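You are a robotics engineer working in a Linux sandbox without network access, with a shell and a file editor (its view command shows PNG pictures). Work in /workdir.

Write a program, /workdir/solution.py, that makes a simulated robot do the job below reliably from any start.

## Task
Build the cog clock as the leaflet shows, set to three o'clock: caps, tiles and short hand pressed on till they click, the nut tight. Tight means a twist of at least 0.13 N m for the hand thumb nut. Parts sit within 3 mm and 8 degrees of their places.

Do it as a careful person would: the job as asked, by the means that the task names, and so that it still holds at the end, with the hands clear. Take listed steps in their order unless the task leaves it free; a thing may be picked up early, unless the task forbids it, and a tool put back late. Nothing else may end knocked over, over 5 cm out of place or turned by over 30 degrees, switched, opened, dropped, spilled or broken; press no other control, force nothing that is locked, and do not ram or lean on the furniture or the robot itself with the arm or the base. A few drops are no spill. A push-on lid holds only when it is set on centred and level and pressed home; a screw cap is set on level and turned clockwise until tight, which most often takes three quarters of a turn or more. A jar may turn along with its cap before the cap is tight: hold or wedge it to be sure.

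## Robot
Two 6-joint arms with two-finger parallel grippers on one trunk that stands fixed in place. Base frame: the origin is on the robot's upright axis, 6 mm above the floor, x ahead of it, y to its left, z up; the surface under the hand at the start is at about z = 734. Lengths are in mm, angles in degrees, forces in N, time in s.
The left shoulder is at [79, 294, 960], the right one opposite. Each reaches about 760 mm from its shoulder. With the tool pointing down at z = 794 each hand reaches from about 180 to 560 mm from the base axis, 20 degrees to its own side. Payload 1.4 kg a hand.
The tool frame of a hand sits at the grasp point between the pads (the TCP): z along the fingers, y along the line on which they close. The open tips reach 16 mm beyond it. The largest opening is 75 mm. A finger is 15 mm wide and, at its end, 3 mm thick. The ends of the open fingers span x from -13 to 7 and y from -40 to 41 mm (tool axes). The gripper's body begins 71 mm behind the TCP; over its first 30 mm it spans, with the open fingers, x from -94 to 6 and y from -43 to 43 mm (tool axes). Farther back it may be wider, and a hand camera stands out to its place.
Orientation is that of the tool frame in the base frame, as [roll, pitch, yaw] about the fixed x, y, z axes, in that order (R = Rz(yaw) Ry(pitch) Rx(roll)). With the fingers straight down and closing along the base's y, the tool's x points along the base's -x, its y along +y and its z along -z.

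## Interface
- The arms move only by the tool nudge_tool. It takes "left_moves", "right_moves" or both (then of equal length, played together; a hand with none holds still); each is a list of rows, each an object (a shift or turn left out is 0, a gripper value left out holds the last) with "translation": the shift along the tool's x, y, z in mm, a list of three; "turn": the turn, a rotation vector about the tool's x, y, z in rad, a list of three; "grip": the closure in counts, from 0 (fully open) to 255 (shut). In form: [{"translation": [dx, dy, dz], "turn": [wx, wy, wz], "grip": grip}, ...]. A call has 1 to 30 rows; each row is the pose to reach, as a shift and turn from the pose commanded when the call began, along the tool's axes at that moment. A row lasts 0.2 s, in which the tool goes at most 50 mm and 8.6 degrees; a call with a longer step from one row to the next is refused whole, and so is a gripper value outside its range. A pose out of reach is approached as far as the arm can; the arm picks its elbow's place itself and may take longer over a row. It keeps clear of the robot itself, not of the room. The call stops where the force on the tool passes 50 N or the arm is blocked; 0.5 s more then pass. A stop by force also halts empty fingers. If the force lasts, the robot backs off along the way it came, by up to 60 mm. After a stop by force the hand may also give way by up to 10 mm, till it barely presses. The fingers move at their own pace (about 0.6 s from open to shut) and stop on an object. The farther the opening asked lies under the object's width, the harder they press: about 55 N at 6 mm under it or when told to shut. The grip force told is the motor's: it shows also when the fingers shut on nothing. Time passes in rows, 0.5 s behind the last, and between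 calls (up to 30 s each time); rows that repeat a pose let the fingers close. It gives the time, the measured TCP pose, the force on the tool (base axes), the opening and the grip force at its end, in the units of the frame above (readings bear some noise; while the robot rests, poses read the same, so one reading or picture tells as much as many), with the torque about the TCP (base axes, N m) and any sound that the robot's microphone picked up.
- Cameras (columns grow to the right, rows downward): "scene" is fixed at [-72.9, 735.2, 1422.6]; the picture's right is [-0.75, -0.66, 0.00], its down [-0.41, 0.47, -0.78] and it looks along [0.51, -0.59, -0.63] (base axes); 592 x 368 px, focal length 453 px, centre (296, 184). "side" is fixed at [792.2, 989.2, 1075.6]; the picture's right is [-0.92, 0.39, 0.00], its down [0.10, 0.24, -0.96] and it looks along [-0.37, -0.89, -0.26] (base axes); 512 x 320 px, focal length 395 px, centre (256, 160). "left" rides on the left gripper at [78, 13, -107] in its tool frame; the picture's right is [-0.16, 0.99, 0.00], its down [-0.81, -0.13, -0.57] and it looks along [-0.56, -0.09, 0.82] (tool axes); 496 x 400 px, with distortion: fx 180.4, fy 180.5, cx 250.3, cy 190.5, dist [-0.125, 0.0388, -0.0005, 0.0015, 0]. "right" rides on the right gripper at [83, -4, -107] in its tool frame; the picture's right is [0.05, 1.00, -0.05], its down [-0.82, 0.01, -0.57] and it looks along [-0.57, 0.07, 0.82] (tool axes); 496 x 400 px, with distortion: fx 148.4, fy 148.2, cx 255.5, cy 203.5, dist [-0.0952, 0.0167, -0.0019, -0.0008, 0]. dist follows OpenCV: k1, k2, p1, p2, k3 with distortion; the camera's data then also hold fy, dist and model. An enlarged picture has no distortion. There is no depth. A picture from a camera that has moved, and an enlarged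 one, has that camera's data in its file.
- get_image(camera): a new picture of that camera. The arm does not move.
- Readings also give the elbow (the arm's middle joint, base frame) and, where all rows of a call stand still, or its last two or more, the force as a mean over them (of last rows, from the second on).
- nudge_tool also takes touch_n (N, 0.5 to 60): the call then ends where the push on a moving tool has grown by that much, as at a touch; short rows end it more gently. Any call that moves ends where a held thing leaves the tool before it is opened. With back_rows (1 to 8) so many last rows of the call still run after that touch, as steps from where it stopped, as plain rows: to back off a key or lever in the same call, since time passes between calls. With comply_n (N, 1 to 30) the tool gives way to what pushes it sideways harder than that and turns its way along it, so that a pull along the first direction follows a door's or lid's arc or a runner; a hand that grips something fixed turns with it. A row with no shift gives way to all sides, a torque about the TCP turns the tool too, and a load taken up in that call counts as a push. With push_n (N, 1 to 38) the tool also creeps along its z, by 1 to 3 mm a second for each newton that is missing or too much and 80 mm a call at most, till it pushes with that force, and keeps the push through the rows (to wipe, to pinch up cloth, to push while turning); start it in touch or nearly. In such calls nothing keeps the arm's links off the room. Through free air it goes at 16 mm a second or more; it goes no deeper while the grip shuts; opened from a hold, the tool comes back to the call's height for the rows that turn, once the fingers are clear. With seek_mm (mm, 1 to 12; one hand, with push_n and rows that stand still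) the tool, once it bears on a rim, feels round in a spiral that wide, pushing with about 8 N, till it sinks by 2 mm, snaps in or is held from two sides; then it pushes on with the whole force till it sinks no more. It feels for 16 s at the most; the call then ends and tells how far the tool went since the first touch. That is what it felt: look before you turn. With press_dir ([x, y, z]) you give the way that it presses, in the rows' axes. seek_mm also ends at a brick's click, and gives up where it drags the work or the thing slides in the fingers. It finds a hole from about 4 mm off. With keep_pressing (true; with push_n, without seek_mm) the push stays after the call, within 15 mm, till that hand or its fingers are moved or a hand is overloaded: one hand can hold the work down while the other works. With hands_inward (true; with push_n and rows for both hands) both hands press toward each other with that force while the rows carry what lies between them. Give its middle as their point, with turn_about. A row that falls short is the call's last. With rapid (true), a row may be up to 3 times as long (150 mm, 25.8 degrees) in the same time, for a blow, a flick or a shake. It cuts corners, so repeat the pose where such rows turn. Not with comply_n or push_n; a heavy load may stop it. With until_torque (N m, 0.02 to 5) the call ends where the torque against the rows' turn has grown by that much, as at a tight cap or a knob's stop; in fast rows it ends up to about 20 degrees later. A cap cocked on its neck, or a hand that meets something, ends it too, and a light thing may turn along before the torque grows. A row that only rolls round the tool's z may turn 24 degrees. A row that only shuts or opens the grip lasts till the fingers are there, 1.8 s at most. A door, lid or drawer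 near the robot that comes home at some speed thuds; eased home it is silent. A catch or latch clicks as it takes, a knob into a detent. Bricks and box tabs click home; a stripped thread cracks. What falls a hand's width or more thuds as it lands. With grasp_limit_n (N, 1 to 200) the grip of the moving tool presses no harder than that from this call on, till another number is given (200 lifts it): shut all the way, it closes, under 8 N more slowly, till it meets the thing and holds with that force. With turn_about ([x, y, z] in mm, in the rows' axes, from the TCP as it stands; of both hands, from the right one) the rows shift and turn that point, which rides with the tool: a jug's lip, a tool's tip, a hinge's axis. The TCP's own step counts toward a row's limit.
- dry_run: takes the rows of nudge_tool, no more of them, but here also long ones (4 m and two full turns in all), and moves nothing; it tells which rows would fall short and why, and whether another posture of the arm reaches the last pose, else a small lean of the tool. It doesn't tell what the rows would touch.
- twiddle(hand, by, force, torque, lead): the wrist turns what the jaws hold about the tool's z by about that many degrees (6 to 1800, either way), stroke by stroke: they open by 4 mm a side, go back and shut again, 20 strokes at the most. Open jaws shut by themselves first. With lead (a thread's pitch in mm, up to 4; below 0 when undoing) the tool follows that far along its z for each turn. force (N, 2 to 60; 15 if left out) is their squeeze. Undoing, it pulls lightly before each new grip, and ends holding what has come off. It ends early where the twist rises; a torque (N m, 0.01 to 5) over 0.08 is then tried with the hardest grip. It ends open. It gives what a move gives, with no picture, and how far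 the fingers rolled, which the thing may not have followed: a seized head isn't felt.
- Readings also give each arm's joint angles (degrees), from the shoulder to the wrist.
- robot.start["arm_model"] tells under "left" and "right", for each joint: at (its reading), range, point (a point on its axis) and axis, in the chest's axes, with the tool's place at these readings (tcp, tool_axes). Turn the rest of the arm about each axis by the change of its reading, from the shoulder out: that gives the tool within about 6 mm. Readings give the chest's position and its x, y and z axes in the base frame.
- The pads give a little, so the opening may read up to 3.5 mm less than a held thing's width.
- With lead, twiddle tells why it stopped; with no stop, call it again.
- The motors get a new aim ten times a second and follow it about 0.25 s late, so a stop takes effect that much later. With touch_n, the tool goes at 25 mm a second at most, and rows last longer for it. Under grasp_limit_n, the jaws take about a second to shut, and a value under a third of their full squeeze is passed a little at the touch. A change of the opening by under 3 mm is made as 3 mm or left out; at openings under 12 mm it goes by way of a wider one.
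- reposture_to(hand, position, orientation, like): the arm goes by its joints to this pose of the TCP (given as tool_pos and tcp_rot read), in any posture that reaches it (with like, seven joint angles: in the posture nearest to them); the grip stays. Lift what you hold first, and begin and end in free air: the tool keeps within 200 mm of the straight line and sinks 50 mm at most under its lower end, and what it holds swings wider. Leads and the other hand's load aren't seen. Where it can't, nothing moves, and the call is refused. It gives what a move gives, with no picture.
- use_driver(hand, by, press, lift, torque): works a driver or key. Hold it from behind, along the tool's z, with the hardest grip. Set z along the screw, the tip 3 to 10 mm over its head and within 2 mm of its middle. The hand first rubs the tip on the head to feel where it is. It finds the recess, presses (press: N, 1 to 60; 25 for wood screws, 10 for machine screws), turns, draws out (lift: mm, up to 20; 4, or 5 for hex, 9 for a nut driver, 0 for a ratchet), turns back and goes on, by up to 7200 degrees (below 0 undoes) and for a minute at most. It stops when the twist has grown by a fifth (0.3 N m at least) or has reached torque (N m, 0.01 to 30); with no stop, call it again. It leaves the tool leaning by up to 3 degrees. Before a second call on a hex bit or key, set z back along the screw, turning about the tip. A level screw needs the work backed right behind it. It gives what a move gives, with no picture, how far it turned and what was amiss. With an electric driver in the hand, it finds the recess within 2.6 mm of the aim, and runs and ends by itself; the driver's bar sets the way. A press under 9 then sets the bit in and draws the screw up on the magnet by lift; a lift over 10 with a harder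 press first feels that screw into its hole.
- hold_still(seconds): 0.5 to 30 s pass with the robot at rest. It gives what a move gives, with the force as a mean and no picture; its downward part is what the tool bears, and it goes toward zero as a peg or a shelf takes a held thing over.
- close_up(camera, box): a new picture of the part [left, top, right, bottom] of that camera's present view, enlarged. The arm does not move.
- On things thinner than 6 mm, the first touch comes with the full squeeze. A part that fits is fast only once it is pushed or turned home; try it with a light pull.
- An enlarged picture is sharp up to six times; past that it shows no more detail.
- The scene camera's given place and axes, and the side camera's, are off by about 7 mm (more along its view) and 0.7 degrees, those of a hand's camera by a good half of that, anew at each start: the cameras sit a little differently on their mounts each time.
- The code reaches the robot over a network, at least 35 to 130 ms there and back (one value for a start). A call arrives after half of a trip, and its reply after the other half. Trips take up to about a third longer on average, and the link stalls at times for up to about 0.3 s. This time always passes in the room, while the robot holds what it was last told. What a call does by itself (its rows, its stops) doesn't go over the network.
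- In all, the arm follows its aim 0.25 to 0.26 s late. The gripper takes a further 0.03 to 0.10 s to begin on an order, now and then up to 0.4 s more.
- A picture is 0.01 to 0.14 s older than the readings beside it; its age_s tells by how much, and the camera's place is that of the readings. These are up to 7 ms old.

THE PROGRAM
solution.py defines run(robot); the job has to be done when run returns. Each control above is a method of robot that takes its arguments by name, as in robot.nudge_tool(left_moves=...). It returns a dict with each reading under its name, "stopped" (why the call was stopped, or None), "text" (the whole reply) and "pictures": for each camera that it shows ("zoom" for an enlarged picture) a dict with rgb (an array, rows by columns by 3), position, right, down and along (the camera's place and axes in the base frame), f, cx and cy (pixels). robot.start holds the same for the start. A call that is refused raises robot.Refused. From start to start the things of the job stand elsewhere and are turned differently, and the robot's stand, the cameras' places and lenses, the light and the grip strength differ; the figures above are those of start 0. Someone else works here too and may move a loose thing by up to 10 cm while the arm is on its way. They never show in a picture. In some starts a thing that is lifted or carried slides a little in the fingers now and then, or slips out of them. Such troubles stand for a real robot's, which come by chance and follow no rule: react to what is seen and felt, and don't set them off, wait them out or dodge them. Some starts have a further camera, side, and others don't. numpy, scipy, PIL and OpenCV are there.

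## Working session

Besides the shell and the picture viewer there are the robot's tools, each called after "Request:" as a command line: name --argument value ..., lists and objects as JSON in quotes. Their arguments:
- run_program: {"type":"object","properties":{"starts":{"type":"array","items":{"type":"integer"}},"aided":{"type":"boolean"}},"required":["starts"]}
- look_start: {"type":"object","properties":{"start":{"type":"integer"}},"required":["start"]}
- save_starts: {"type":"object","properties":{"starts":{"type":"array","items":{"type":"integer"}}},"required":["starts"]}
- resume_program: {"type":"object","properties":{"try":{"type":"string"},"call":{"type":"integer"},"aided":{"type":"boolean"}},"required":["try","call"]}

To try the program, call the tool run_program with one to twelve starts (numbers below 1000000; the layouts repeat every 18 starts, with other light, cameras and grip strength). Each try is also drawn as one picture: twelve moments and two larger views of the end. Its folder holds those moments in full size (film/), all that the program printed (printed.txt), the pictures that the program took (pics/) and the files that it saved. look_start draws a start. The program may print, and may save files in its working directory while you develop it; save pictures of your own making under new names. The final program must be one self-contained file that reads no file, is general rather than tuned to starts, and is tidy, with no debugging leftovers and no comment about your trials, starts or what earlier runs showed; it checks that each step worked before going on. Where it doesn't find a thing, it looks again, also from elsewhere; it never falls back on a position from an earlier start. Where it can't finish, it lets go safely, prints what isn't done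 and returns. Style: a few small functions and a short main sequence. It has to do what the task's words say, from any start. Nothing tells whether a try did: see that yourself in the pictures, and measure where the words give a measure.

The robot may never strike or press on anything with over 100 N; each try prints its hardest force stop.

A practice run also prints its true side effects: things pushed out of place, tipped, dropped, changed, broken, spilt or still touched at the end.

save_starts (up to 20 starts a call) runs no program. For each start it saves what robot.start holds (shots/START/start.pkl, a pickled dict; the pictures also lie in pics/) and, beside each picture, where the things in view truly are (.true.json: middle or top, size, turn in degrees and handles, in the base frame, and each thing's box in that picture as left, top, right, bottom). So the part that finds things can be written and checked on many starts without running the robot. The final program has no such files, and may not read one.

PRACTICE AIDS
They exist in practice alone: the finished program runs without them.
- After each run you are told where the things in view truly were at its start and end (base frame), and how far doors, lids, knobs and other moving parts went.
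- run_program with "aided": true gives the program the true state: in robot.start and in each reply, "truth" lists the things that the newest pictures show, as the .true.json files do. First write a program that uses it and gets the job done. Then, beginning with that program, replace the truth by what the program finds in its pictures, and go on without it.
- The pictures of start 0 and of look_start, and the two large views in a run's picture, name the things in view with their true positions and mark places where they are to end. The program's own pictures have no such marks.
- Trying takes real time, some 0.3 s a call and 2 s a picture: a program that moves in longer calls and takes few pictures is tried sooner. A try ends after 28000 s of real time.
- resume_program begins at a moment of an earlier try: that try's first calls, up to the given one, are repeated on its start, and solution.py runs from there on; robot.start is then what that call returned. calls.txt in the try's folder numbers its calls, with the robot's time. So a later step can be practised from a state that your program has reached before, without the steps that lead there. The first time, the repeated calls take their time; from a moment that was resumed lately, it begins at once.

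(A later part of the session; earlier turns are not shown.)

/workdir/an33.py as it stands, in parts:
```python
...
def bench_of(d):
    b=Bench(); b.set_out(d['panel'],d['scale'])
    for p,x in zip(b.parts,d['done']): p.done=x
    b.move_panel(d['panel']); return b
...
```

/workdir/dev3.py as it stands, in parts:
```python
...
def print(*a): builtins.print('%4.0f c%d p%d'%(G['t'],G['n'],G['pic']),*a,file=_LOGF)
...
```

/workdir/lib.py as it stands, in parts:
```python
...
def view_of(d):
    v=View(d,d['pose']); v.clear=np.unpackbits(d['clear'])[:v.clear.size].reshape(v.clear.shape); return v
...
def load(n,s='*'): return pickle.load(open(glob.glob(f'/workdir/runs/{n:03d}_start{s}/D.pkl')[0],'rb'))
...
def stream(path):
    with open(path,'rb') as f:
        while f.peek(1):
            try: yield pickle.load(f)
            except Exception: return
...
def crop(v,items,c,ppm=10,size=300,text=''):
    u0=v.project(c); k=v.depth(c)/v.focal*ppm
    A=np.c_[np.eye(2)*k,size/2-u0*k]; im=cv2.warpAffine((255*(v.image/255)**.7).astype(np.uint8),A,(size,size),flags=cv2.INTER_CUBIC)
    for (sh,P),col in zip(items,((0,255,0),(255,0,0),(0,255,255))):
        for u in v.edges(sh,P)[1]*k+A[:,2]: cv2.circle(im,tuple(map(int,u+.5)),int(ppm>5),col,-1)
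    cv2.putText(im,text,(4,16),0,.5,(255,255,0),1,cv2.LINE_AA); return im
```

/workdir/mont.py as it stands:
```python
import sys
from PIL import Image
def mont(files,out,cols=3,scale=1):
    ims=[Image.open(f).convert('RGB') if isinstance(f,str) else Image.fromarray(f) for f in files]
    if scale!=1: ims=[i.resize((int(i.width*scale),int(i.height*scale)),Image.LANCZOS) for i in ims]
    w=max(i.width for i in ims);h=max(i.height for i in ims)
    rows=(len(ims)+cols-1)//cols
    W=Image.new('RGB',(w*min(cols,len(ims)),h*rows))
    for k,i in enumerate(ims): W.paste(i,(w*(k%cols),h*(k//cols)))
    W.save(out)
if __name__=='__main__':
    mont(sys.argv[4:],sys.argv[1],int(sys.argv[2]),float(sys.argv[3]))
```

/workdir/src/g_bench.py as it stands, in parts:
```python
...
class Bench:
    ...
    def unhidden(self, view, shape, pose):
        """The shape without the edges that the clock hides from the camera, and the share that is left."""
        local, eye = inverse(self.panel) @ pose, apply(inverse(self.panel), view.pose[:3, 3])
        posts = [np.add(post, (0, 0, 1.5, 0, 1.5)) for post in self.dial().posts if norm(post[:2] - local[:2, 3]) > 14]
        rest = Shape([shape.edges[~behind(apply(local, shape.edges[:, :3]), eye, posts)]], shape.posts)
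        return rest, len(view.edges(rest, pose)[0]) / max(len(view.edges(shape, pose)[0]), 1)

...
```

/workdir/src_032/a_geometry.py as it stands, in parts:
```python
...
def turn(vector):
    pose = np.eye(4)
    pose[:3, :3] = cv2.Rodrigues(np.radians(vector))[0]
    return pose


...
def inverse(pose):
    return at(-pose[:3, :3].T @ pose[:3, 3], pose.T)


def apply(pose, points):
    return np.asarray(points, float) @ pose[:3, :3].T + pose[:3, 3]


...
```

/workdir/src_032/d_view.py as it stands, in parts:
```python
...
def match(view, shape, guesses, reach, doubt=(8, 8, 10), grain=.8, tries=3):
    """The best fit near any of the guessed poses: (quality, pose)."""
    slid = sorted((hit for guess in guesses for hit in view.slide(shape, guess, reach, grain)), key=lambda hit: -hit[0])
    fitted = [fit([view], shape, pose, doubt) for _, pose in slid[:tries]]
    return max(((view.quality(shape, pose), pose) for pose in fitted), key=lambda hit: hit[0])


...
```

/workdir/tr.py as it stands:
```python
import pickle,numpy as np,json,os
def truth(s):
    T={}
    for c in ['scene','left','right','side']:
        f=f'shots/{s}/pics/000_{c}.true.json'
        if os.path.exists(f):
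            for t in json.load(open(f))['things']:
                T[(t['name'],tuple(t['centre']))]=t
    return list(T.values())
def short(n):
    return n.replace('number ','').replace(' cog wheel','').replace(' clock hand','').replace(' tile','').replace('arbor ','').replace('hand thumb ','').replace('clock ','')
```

View /workdir/v/a.png

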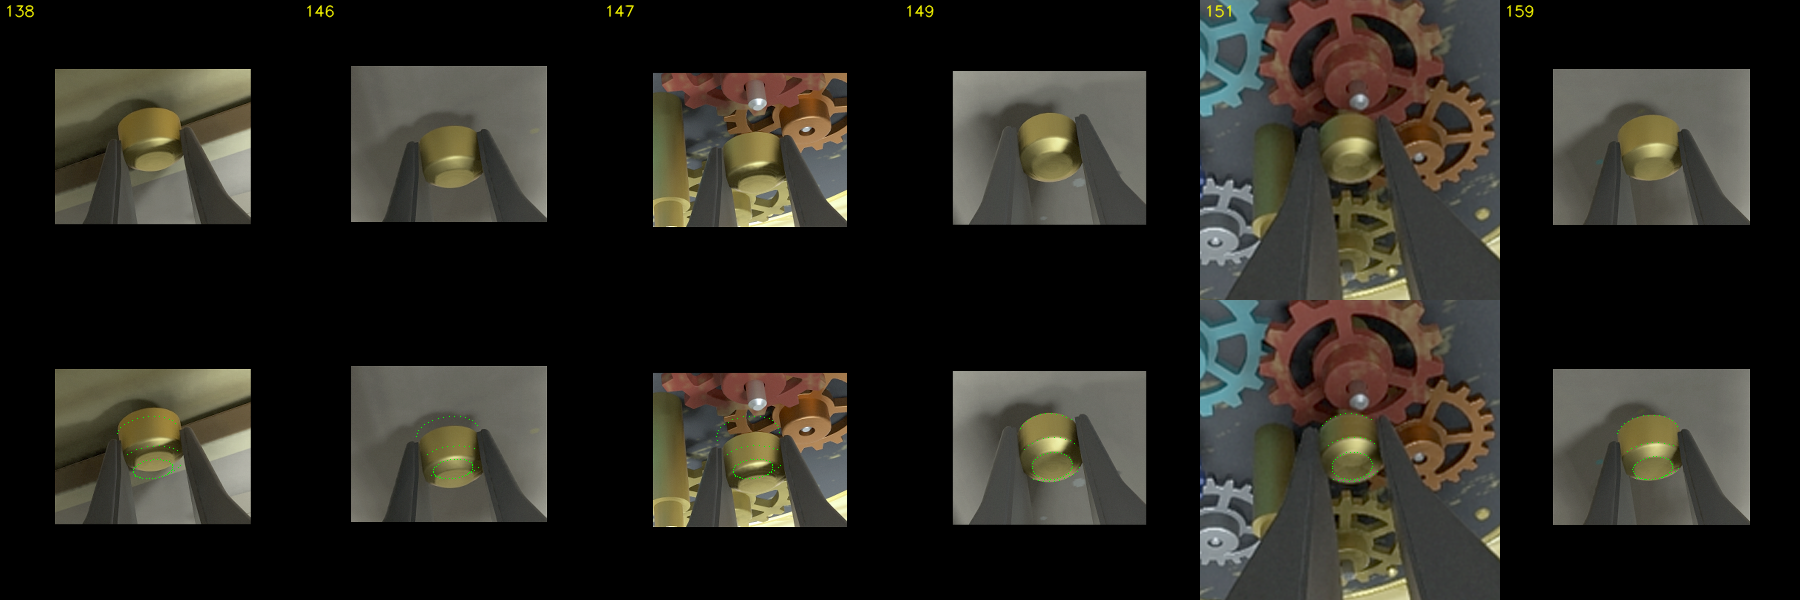

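```bash
cd /workdir && cat src/d_view.py; cat an33.py | head -30
```

```text
# ---------------------------------------------------------------- matching shapes to a picture

SPINS = np.array([turn(by * Z) for by in range(0, 360, 2)])
COMPASS = circle(1, 12)[:6]


def camera_pose(picture):
    u, _, v = np.linalg.svd(np.column_stack([picture["right"], picture["down"], picture["along"]]))
    return at(picture["position"], u @ v)


def edge_features(image):
    """Four channels: the doubled direction of colour edges, and the direction in which it gets brighter."""
    image = cv2.GaussianBlur(image, (0, 0), .7)
    light = cv2.GaussianBlur(image.mean(2), (0, 0), 2)[..., None] + 15
    gx, gy = (cv2.Scharr(image, -1, *order) / (32 * light) for order in ((1, 0), (0, 1)))
    doubled = np.dstack([(gx * gx - gy * gy).sum(2), 2 * (gx * gy).sum(2)])
    rising = np.dstack([gx.mean(2), gy.mean(2)])
    floor = .03 ** 2 + .25 * cv2.dilate(norm(doubled), np.ones((5, 5)))
    return np.dstack([doubled / (norm(doubled) + floor)[..., None],
                      rising / np.sqrt(norm(rising) ** 2 + floor / 1.5)[..., None]])


def edge_codes(normals, polarity):
    nx, ny = normals.T
    either = polarity == 0
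    return np.c_[either * (nx * nx - ny * ny), either * 2 * nx * ny, polarity * nx, polarity * ny]


def sample(image, pixels):
    grid = pixels.reshape(len(pixels), -1, 2).astype(np.float32)
    values = cv2.remap(image, grid, None, cv2.INTER_LINEAR, borderMode=cv2.BORDER_REPLICATE)
    return values.reshape(pixels.shape[:-1] + image.shape[2:])


def balanced(support, normals):
    """The support for edge points, averaged so that it is high only if edges of every direction have some."""
    weights = (normals @ COMPASS.T) ** 4
    return ((support @ weights / (weights.sum(0) + 3)).min(-1) + support.mean(-1)) / 2


class View:
    """An enlarged picture, with the camera's pose and a mask of what is clear of the robot's fingers."""

    def __init__(self, picture, pose):
        self.image = picture["rgb"].astype(np.float32)
        self.smooth = cv2.GaussianBlur(self.image, (0, 0), .8)
        self.focal, self.centre = picture["f"], np.array([picture["cx"], picture["cy"]]) - .5
        self.pose = pose
        self.clear = np.pad(np.ones(np.subtract(self.image.shape[:2], 6), np.uint8), 3)
        self.cache = {}

    def project(self, points):
        local = apply(inverse(self.pose), points)
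        return local[..., :2] / np.maximum(local[..., 2:], 1) * self.focal + self.centre

    def rays(self, pixels):
        flat_rays = (np.asarray(pixels) - self.centre) / self.focal
        return np.concatenate([flat_rays, np.ones_like(flat_rays[..., :1])], -1) @ self.pose[:3, :3].T

    def on_level(self, pixels, height):
        rays, eye = self.rays(pixels), self.pose[:3, 3]
        return eye + rays * (height - eye[2]) / np.minimum(rays[..., 2:], -1e-3)

    def depth(self, point):
        return (point - self.pose[:3, 3]) @ self.pose[:3, 2]

    def cover(self, corners):
        hull = cv2.convexHull(np.clip(self.project(corners), -2e4, 2e4).astype(np.int32))
        cv2.fillConvexPoly(self.clear, hull, 0)
        self.cache = {}

    def features(self, shrink, blur):
        if (shrink, blur) not in self.cache:
            image, clear = (cv2.resize(layer, None, fx=1 / shrink, fy=1 / shrink, interpolation=cv2.INTER_AREA)
                            for layer in (self.image, self.clear))
            features = edge_features(image) * clear[..., None]
            self.cache[shrink, blur] = cv2.GaussianBlur(features, (0, 0), blur) if blur else features
        return self.cache[shrink, blur]

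    def edges(self, shape, pose, masked=True):
        """The shape's edge points in sight: place, pixel, normal in the picture and polarity."""
        rows = shape.visible(apply(inverse(pose), self.pose[:3, 3]))
        points = apply(pose, rows[:, :3])
        pixels = self.project(points)
        along = unit(self.project(apply(pose, rows[:, :3] + .01 * rows[:, 3:6])) - pixels)
        keep = sample(self.clear, pixels) > 0 if masked and len(rows) else slice(None)
        return points[keep], pixels[keep], (along[:, ::-1] * [1, -1])[keep], rows[keep, 13]

    def quality(self, shape, pose):
        """How well edges of all directions bear the pose out: about 0 by chance, 0.5 for a good match."""
        _, pixels, normals, polarity = self.edges(shape, pose)
        if len(pixels) < 12:
            return 0.
        shrink = int(np.clip(round(self.focal / self.depth(pose[:3, 3]) / 2.2), 1, 5))
        seen = sample(self.features(shrink, 0), (pixels + .5) / shrink - .5)
        in_sight = len(pixels) / len(self.edges(shape, pose, masked=False)[0])
        return balanced((seen * edge_codes(normals, polarity)).sum(1), normals) * min(in_sight / .55, 1)

    def warmth(self, point):
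        """The log of red over blue round about a point."""
        ring = np.vstack([circle(4, 12), circle(6, 12)]) @ self.pose[:3, :2].T
        return np.clip(np.median(np.log(sample(self.smooth, self.project(point + ring)) + 10) @ [1, 0, -1]), -.6, .9)

    def slide(self, shape, pose, reach, grain):
        """Slides the shape across the line of sight, up to reach mm in steps of grain mm: [(score, pose), ...]."""
        depth = self.depth(pose[:3, 3])
        shrink = max(1, round(grain * self.focal / depth))
        features = self.features(shrink, .8)
        _, pixels, normals, polarity = self.edges(shape, pose, masked=False)
        cells = np.round((pixels + .5) / shrink - .5).astype(int)
        room = int(reach * self.focal / depth / shrink) + 1
        keep = ((cells > -room) & (cells < np.add(features.shape[1::-1], room - 1))).all(1)
        if depth < 20 or not keep.any():
            return [(0., pose)]
        low, high = cells[keep].min(0), cells[keep].max(0) + 1
        (x, y), codes = (cells[keep] - low).T, edge_codes(normals, polarity)[keep]
        stamp = np.zeros((*(high - low)[::-1], 4), np.float32)
        np.add.at(stamp, (y, x), codes)
        window = cv2.warpAffine(features, np.c_[np.eye(2), room - low], tuple(map(int, high - low + 2 * room)))
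        sums = cv2.matchTemplate(window, stamp, cv2.TM_CCORR).T
        summits = sums == cv2.dilate(sums, np.ones((3, 3)))
        peaks = np.argwhere(summits)[np.argsort(-sums[summits])[:12]]
        scores = balanced((window[y + peaks[:, 1:], x + peaks[:, :1]] * codes).sum(2), normals[keep]) * keep.mean()
        steps = (peaks - room) * shrink * depth / self.focal @ self.pose[:3, :2].T
        return [(scores[best], shift(steps[best]) @ pose) for best in np.argsort(-scores)[:4]]

    def spin(self, shape, pose):
        """The pose, turned about the shape's own axis to where it matches best."""
        rows = shape.edges[shape.edges[:, 11] > .99]
        ends = [self.project(apply(pose, points @ SPINS[:, :3, :3].transpose(0, 2, 1)))
                for points in (rows[:, :3], rows[:, :3] + .01 * rows[:, 3:6])]
        normals = (unit(ends[1] - ends[0])[..., ::-1] * [1, -1]).reshape(-1, 2)
        shrink = max(1, round(.7 * self.focal / self.depth(pose[:3, 3])))
        seen = sample(self.features(shrink, .8), (ends[0] + .5) / shrink - .5)
        scores = (seen * edge_codes(normals, np.tile(rows[:, 13], len(SPINS))).reshape(seen.shape)).sum((1, 2))
        return pose @ SPINS[scores.argmax()]

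    def offsets(self, shape, pose, reach):
        """Distances (px) from the shape's edges to the picture's, their weights and their slopes by the pose."""
        points, pixels, normals, polarity = self.edges(shape, pose)
        if len(points) == 0:
            return np.zeros(0), np.zeros(0), np.zeros((0, 6))
        steps = np.arange(-reach - 1, reach + 1.01, .5)
        lines = pixels[:, None] + steps[:, None] * normals[:, None]
        along = normals[:, None, ::-1] * [1.2, -1.2]
        profile = sum(sample(self.smooth, lines + k * along) for k in (-1, 0, 1)) / 3
        change, steps = profile[:, 2:] - profile[:, :-2], steps[1:-1]
        strength = norm(change) / (profile.mean((1, 2))[:, None] + 20) * (change.sum(2) * polarity[:, None] >= 0)
        before, here, after = strength[:, :-2], strength[:, 1:-1], strength[:, 2:]
        merit = ((here > before) & (here >= after)) * np.sqrt(here) * np.exp(-(steps[1:-1] / reach) ** 2)
        best = np.arange(len(points)), merit.argmax(1)
        found = merit[best] > 0
        bend = np.minimum(before[best] - 2 * here[best] + after[best], -1e-9)
        offset = steps[1:-1][best[1]] + found * .25 * (before[best] - after[best]) / bend
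        weight = found * np.clip(here[best] / .1, 0, 1) / (1 + (2 * offset / reach) ** 2) ** 2
        local = apply(inverse(self.pose), points)
        slope = np.c_[normals, -(normals * local[:, :2]).sum(1) / local[:, 2]] * self.focal / local[:, 2:]
        slope = slope @ self.pose[:3, :3].T
        return offset, weight, np.c_[np.radians(np.cross(points - pose[:3, 3], slope)), slope]


def fit(views, shape, pose, doubt, reaches=(8, 5, 3, 2)):
    """Draws the shape onto the pictures' edges; doubt is how far off its tilt, turn and place may be."""
    expected, prior = pose, np.repeat(doubt, (2, 1, 3)) ** -2.
    for reach in reaches:
        for _ in range(5):
            offset, weight, slope = map(np.concatenate, zip(*(view.offsets(shape, pose, reach) for view in views)))
            weight = weight * 2 / reach ** 2
            back = np.r_[turn_of(expected @ inverse(pose)), expected[:3, 3] - pose[:3, 3]]
            step = np.linalg.solve(slope.T @ (slope * weight[:, None]) + np.diag(prior),
                                   slope.T @ (weight * offset) + prior * back)
            pose = at(pose[:3, 3] + step[3:], turn(step[:3]) @ pose)
            if np.all(abs(slope @ step) < reach / 15):
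                break
    return pose


def match(view, shape, guesses, reach, doubt=(8, 8, 10), grain=.8, tries=3):
    """The best fit near any of the guessed poses: (quality, pose)."""
    slid = sorted((hit for guess in guesses for hit in view.slide(shape, guess, reach, grain)), key=lambda hit: -hit[0])
    fitted = [fit([view], shape, pose, doubt) for _, pose in slid[:tries]]
    return max(((view.quality(shape, pose), pose) for pose in fitted), key=lambda hit: hit[0])


def fit_rim(view, pose, radius, span):
    """Moves a rough pose of the panel so that its brass rim lies on the ring that the picture shows."""
    a, radii = np.radians(np.arange(0, 360, 3)), radius + np.arange(-span, span, .7)
    pixels = view.project(apply(pose, radii[:, None] * np.c_[np.cos(a), np.sin(a), 0 * a][:, None]))
    colour = np.log(sample(view.smooth, pixels) + 10)
    rise = colour[:, 4:] - colour[:, :-4]
    brass = np.clip(rise[..., 0], 0, 1) * (rise[..., 0] - rise[..., 2]) * sample(view.clear, pixels[:, 2:-2])
    rows = np.flatnonzero(brass.max(1) > .03)
    if len(rows) < 20:
        return pose
    columns, a = brass[rows].argmax(1) + 2, a[rows]
    waves = np.c_[1 + 0 * a, np.cos(a), np.sin(a), np.cos(2 * a), np.sin(2 * a)]
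    draws = np.random.default_rng(0).integers(len(rows), size=(300, 6))
    ovals = (np.linalg.pinv(waves[draws]) @ radii[columns][draws][..., None])[..., 0]
    close = abs(ovals @ waves.T - radii[columns]) < 2
    rays, eye = view.rays(pixels[rows, columns][close[close.sum(1).argmax()]]), view.pose[:3, 3]

    def misfit(change):
        back = inverse(pose @ at(change[3:], turn(change[:3])))
        origin, directions = apply(back, eye), rays @ back[:3, :3].T
        hits = origin - directions * origin[2] / directions[:, 2:]
        return np.r_[norm(hits) - radius, change * np.repeat([.15, .02], 3)]

    change = least_squares(misfit, np.zeros(6), loss="soft_l1").x
    return pose @ at(change[3:], turn(change[:3]))


from lib import *
def bench_of(d):
    b=Bench(); b.set_out(d['panel'],d['scale'])
    for p,x in zip(b.parts,d['done']): p.done=x
    b.move_panel(d['panel']); return b
if __name__=='__main__':
    ims=[]
    for i,d in zip((222,224,226),pics(32,50,[222,224,226])): ims.append(draw(view_of(d),[(bench_of(d).dial(),d['panel'])],text=str(i)))
    for i,d in zip((261,265,274),pics(32,50,[261,265,274])): ims.append(draw(view_of(d),[(kit(d['scale'])[14].shape,d['tool']@d['hold'])],text=str(i)))
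    for i,d in zip((341,419),pics(32,40,[341,419])): ims.append(draw(view_of(d),[],text=str(i)))
    mont(ims,'v/a.png',4,.8)
```

```bash
cd /workdir && cat > an39.py <<'E'
# collect first-sight pictures of small held parts
from lib import *
out=[]
for run in (32,37):
  for dd in sorted(glob.glob(f'runs/{run:03d}_start*')):
    prev=None
    for i,d in enumerate(stream(dd+'/D.pkl')):
        if d['tag']=='sight_held' and prev['part'] is None: d['id']=(run,dd.split('start')[1],i); out.append(d)
        prev=d
pickle.dump(out,open('an39.pkl','wb')); print(len(out))
E
time python3 an39.py; cat > an40.py <<'E'
from an33 import *
D=pickle.load(open('an39.pkl','rb')); R={}
for d in D:
    b=bench_of(d); part=[p for p in b.parts if p.name==d['part']][0]; v=view_of(d); H=d['tool']@d['hold']
    g=[H@turn(by*Z) for by in (range(-15,16,5) if part.kind=='hand' else [0])]
    q1,P1=match(v,part.shape,g,2,(1,2,.3),grain=.35,tries=2)
    q2,P2=match(v,part.shape,g,5,(1,2,.3),grain=.35,tries=2)
    e=(inverse(d['tool'])@P2-d['hold'])[:3,3]
    R.setdefault(part.kind,[]).append((q1,q2,*e))
    if abs(q1-q2)>.02 or q2<.25: print(d['id'],d['part'],'%.2f %.2f'%(q1,q2),(inverse(d['tool'])@P1-d['hold'])[:3,3],e)
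for k,r in R.items(): r=np.array(r); print(k,len(r),r.mean(0),r.std(0))
E
time python3 an40.py
```

```text
499
(32, '0', 223) long hand 0.23 0.23 [-0.29 -0.9  -0.29] [-0.29 -0.9  -0.29]
(32, '38', 227) short hand 0.20 0.20 [-0.46  1.57 -0.46] [-0.46  1.57 -0.46]
(32, '40', 125) copper cog 0.18 0.18 [-0.46  0.77 -0.17] [-0.46  0.77 -0.17]
(32, '41', 97) copper cog 0.22 0.22 [ 0.71 -1.47  0.35] [ 0.71 -1.47  0.35]
(32, '41', 205) tile XII 0.12 0.27 [1.59 0.35 1.15] [3.32 0.93 2.33]
(32, '41', 219) short hand 0.12 0.26 [-1.34 -2.5  -1.25] [-2.41  0.26 -1.74]
(32, '44', 247) long hand 0.20 0.17 [ 1.16 -0.55  0.84] [ 1.28 -0.12  0.92]
(32, '47', 140) cap at 4 0.11 0.43 [1.84 0.79 1.47] [3.8  0.72 2.76]
(32, '47', 220) long hand 0.22 0.47 [ 0.98 -0.12  0.73] [4.36 0.54 3.31]
(32, '47', 222) long hand 0.31 0.38 [2.32 0.08 1.65] [2.59 0.02 1.94]
(32, '47', 234) nut 0.23 0.47 [1.97 1.4  1.48] [2.32 0.14 1.74]
(32, '48', 173) cap at 12 0.32 0.54 [-0.13 -1.27 -0.01] [-2.35  0.04 -1.63]
(32, '49', 161) cap at 8 0.22 0.22 [0.7  0.33 0.41] [0.7  0.33 0.41]
(32, '50', 76) teal cog 0.16 0.21 [-1.95 -0.22 -1.4 ] [-1.95  2.85 -1.47]
(32, '50', 160) cap at 4 0.14 0.41 [1.17 0.21 0.86] [-3.17  0.02 -2.49]
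(32, '50', 178) cap at 12 0.09 0.45 [-1.87 -2.37 -1.57] [ 4.21 -0.21  3.43]
(32, '50', 256) long hand 0.18 0.18 [0.39 0.47 0.29] [0.39 0.47 0.29]
(32, '50', 267) long hand 0.25 0.25 [-1.17  0.53 -0.79] [-1.17  0.53 -0.79]
(32, '50', 288) nut 0.06 0.49 [-1.02  0.44 -0.74] [-2.72 -0.01 -1.97]
(32, '51', 67) teal cog 0.20 0.20 [-0.01  1.26  0.04] [-0.01  1.26  0.04]
(32, '52', 83) teal cog 0.13 0.13 [1.   0.02 0.62] [1.   0.02 0.62]
(32, '52', 173) gold cog 0.16 0.16 [0.39 1.2  0.36] [0.39 1.2  0.36]
(32, '52', 187) cap at 4 0.08 0.33 [1.43 0.04 1.  ] [-3.75 -0.34 -2.57]
(32, '52', 189) cap at 4 0.23 0.22 [ 0.51 -0.22  0.25] [4.23 0.81 2.88]
(32, '52', 228) tile VI 0.36 0.40 [-1.94  0.05 -1.58] [-2.03  0.14 -1.65]
(32, '9', 123) blue cog 0.07 0.46 [ 0.32 -1.81  0.24] [ 2.93 -0.05  2.05]
(32, '9', 159) cap at 4 0.24 0.31 [ 1.77 -0.03  1.56] [ 2.45 -0.49  2.3 ]
(37, '54', 251) long hand 0.22 0.22 [-2.19 -2.03 -1.76] [-2.47 -0.31 -1.85]
(37, '55', 72) teal cog 0.18 0.20 [-2.06  0.56 -1.44] [-2.16  0.19 -1.57]
(37, '55', 140) cap at 4 0.18 0.32 [1.82 0.5  1.4 ] [-3.36  0.45 -2.37]
(37, '55', 161) cap at 12 0.26 0.19 [-0.79  0.21 -0.74] [4.01 1.46 3.07]
(37, '55', 227) long hand 0.24 0.24 [-1.3 -0.2 -1. ] [-1.3 -0.2 -1. ]
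(37, '56', 80) teal cog 0.18 0.18 [-0.31 -0.09 -0.13] [-0.31 -0.09 -0.13]
(37, '56', 272) short hand 0.21 0.21 [-0.25  0.62 -0.19] [-0.25  0.62 -0.19]
(37, '56', 290) long hand 0.23 0.23 [-0.38 -0.4  -0.22] [-0.38 -0.4  -0.22]
(37, '57', 179) cap at 4 0.07 0.39 [1.26 0.47 1.16] [-3.14 -0.2  -2.9 ]
(37, '59', 86) teal cog 0.17 0.17 [-0.15  0.31 -0.04] [-0.15  0.31 -0.04]
(37, '59', 152) cap at 4 0.23 0.23 [0.62 0.   0.39] [4.41 0.38 2.78]
(37, '60', 205) cap at 12 0.19 0.23 [ 1.53 -2.25  1.01] [ 1.48 -2.85  0.85]
(37, '62', 175) cap at 8 0.25 0.41 [1.97 0.61 1.72] [2.57 0.49 2.3 ]
(37, '64', 162) gold cog 0.12 0.12 [0.41 0.1  0.33] [0.41 0.1  0.33]
(37, '64', 192) cap at 12 0.19 0.26 [-1.8   0.38 -1.38] [3.23 0.44 2.73]
(37, '68', 72) teal cog 0.18 0.20 [-1.16 -1.95 -0.95] [-1.18  2.74 -0.96]
(37, '68', 74) teal cog 0.19 0.19 [-0.28  0.17 -0.2 ] [-0.28  0.17 -0.2 ]
(37, '68', 84) silver cog 0.23 0.23 [1.66 0.38 1.43] [1.66 0.38 1.43]
(37, '71', 70) teal cog 0.19 0.19 [-0.49  0.05 -0.35] [-0.49  0.05 -0.35]
(37, '71', 143) cap at 4 0.24 0.24 [-2.21  0.51 -1.64] [-2.31  0.3  -1.95]
(37, '71', 159) cap at 8 0.15 0.26 [1.73 0.45 1.58] [-2.34 -0.   -1.98]
(37, '71', 172) cap at 12 0.12 0.25 [-1.57 -2.4  -1.72] [-2.99 -0.19 -2.49]
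(37, '71', 174) cap at 12 0.23 0.23 [-1.29  0.27 -0.95] [-1.29  0.27 -0.95]
cog 152 [0.39 0.39 0.3  0.03 0.16] [0.09 0.09 0.86 0.55 0.56]
cap 92 [0.31 0.33 0.14 0.06 0.02] [0.09 0.07 1.62 0.49 1.27]
tile 153 [ 0.58  0.59  0.02 -0.02 -0.02] [0.08 0.07 0.97 0.57 0.69]
hand 76 [ 0.37  0.37 -0.1   0.04 -0.12] [0.1  0.1  1.12 0.48 0.86]
nut 26 [ 0.44  0.46  0.06  0.2  -0.03] [0.09 0.03 1.18 0.59 0.84]
real	0m7.714s
user	0m0.895s
sys	0m1.674s

real	1m13.406s
user	1m12.823s
sys	0m0.728s
```

```bash
cd /workdir && cat > an41.py <<'E'
from an33 import *
D={d['id']:d for d in pickle.load(open('an39.pkl','rb'))}; A=[];B=[];C=[]
ids=[(32,'52',189),(37,'55',161),(37,'59',152),(37,'64',192),(37,'60',205),(37,'71',143),(37,'71',174)]
for k in ids:
    d=D[k]; b=bench_of(d); part=[p for p in b.parts if p.name==d['part']][0]; v=view_of(d); H=d['tool']@d['hold']
    q1,P1=match(v,part.shape,[H],2,(1,2,.3),grain=.35,tries=2)
    q2,P2=match(v,part.shape,[H],5,(1,2,.3),grain=.35,tries=2)
    c=apply(H,part.middle)
    A.append(crop(v,[],c,7,260,str(k))); B.append(crop(v,[(part.shape,P1)],c,7,260,'%.2f'%q1)); C.append(crop(v,[(part.shape,P2)],c,7,260,'%.2f'%q2))
mont(A+B+C,'v/a.png',len(ids),1)
E
python3 an41.py
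```

```text
(no output)
```

View /workdir/v/a.png

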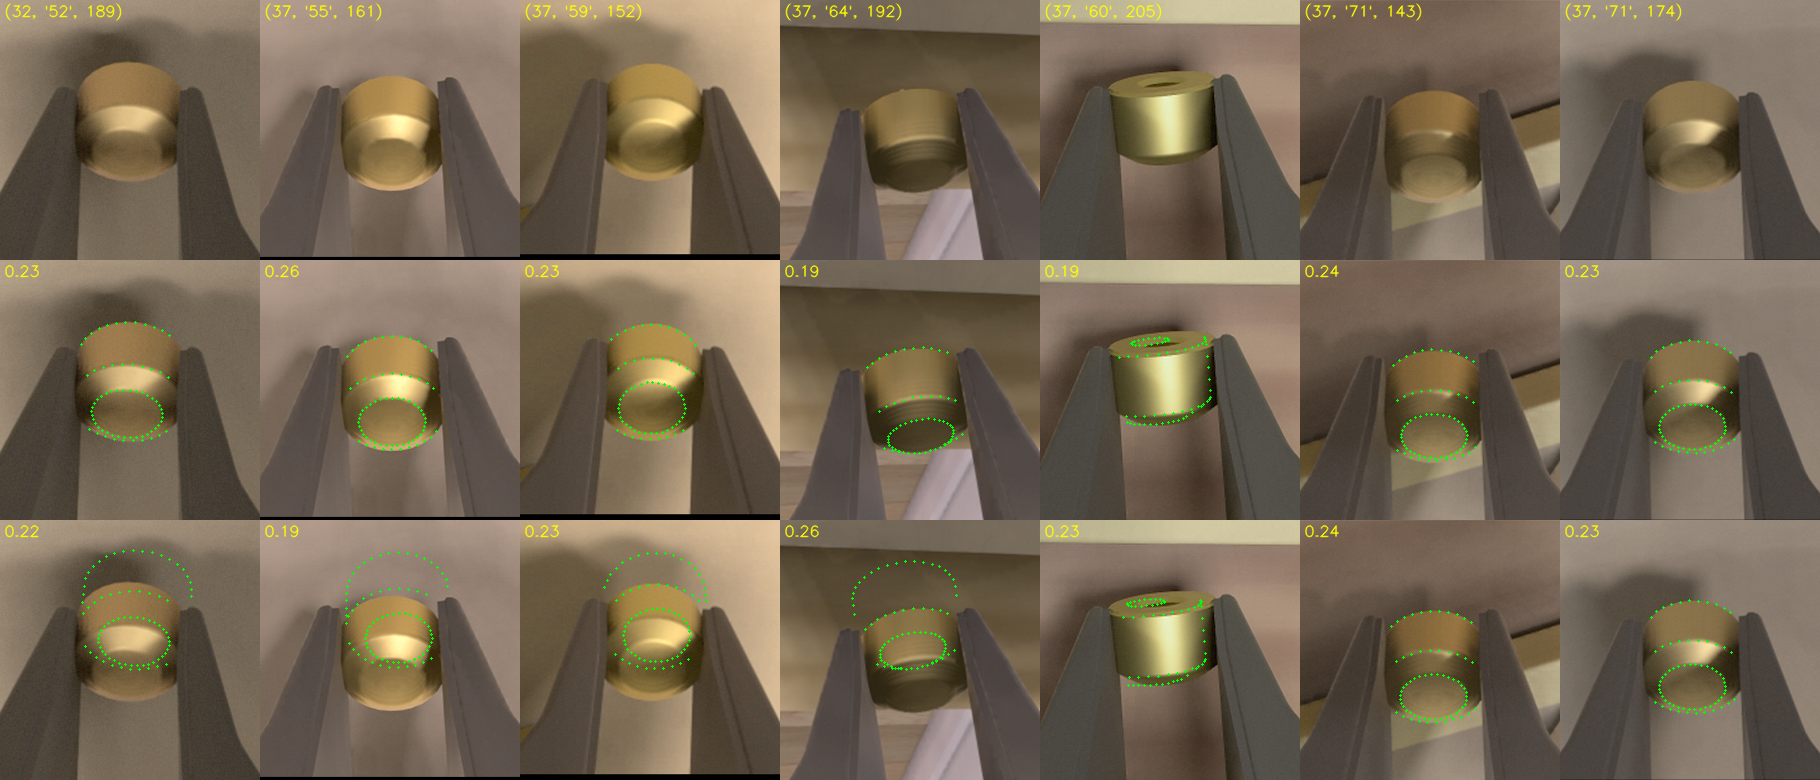

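```bash
cd /workdir && cat > an42.py <<'E'
from an33 import *
import sys
run=int(sys.argv[1]); out=[]; n=0
for dd in sorted(glob.glob(f'runs/{run:03d}_start*')):
    prev=None
    for i,d in enumerate(stream(dd+'/D.pkl')):
        if d['tag']=='sight_held':
            b=bench_of(d); part=[p for p in b.parts if p.name==d['part']][0]; v=view_of(d); H=d['tool']@d['hold']
            shape,vis=b.unhidden(v,part.shape,H)
            if vis>.5:
                g=[H@turn(by*Z) for by in (range(-15,16,5) if part.kind=='hand' else [0])]; n+=1
                q1,P1=match(v,shape,g,2,(1,2,.3),grain=.35,tries=2)
                if q1<.42:
                    q2,P2=match(v,shape,g,5,(1,2,.3),grain=.35,tries=4)
                    if q2>q1+.05:
                        k=(run,dd.split('start')[1],i); out.append((k,d,q1,P1,q2,P2))
                        print(k,'first' if prev['part'] is None else '',d['part'],'vis %.1f %.2f %.2f'%(vis,q1,q2),(inverse(d['tool'])@P2-d['hold'])[:3,3],flush=True)
        prev=d
print(n); pickle.dump(out,open(f'an42_{run}.pkl','wb'))
E
(OMP_NUM_THREADS=1 python3 an42.py 32 > o32.txt & OMP_NUM_THREADS=1 python3 an42.py 37 > o37.txt; wait); cat o32.txt o37.txt
```

```text
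(32, '41', 205) first tile XII vis 1.0 0.12 0.27 [3.32 0.93 2.33]
(32, '41', 219) first short hand vis 1.0 0.12 0.26 [-2.41  0.26 -1.74]
(32, '47', 140) first cap at 4 vis 1.0 0.11 0.43 [3.8  0.72 2.76]
(32, '47', 220) first long hand vis 1.0 0.22 0.47 [4.36 0.54 3.31]
(32, '47', 222) first long hand vis 1.0 0.31 0.38 [2.59 0.02 1.94]
(32, '47', 234) first nut vis 1.0 0.23 0.47 [2.32 0.14 1.74]
(32, '48', 173) first cap at 12 vis 1.0 0.32 0.54 [-2.35  0.04 -1.63]
(32, '50', 76) first teal cog vis 1.0 0.16 0.21 [-1.95  2.85 -1.47]
(32, '50', 160) first cap at 4 vis 1.0 0.14 0.41 [-3.17  0.02 -2.49]
(32, '50', 178) first cap at 12 vis 1.0 0.09 0.45 [ 4.21 -0.21  3.43]
(32, '50', 288) first nut vis 1.0 0.06 0.49 [-2.72 -0.01 -1.97]
(32, '52', 187) first cap at 4 vis 1.0 0.08 0.33 [-3.75 -0.34 -2.57]
(32, '9', 123) first blue cog vis 1.0 0.07 0.46 [ 2.93 -0.05  2.05]
(32, '9', 159) first cap at 4 vis 1.0 0.24 0.31 [ 2.45 -0.49  2.3 ]
849
(37, '55', 140) first cap at 4 vis 1.0 0.18 0.32 [-3.36  0.45 -2.37]
(37, '56', 290) first long hand vis 1.0 0.23 0.30 [-0.33 -0.39 -0.17]
(37, '57', 179) first cap at 4 vis 1.0 0.07 0.39 [-3.14 -0.2  -2.9 ]
(37, '59', 155)  cap at 4 vis 1.0 0.26 0.38 [ 4.41 -0.35  2.92]
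(37, '62', 175) first cap at 8 vis 1.0 0.25 0.41 [2.57 0.49 2.3 ]
(37, '64', 133)  copper cog vis 1.0 0.22 0.54 [-0.15 -0.04 -0.01]
(37, '64', 192) first cap at 12 vis 1.0 0.19 0.26 [3.23 0.44 2.73]
(37, '68', 147)  cap at 8 vis 1.0 0.11 0.20 [-3.1   0.48 -2.56]
(37, '71', 159) first cap at 8 vis 1.0 0.15 0.26 [-2.34 -0.   -1.98]
(37, '71', 160)  cap at 8 vis 1.0 0.10 0.27 [-4.21 -0.54 -3.56]
(37, '71', 172) first cap at 12 vis 1.0 0.12 0.25 [-2.99 -0.19 -2.49]
873
```

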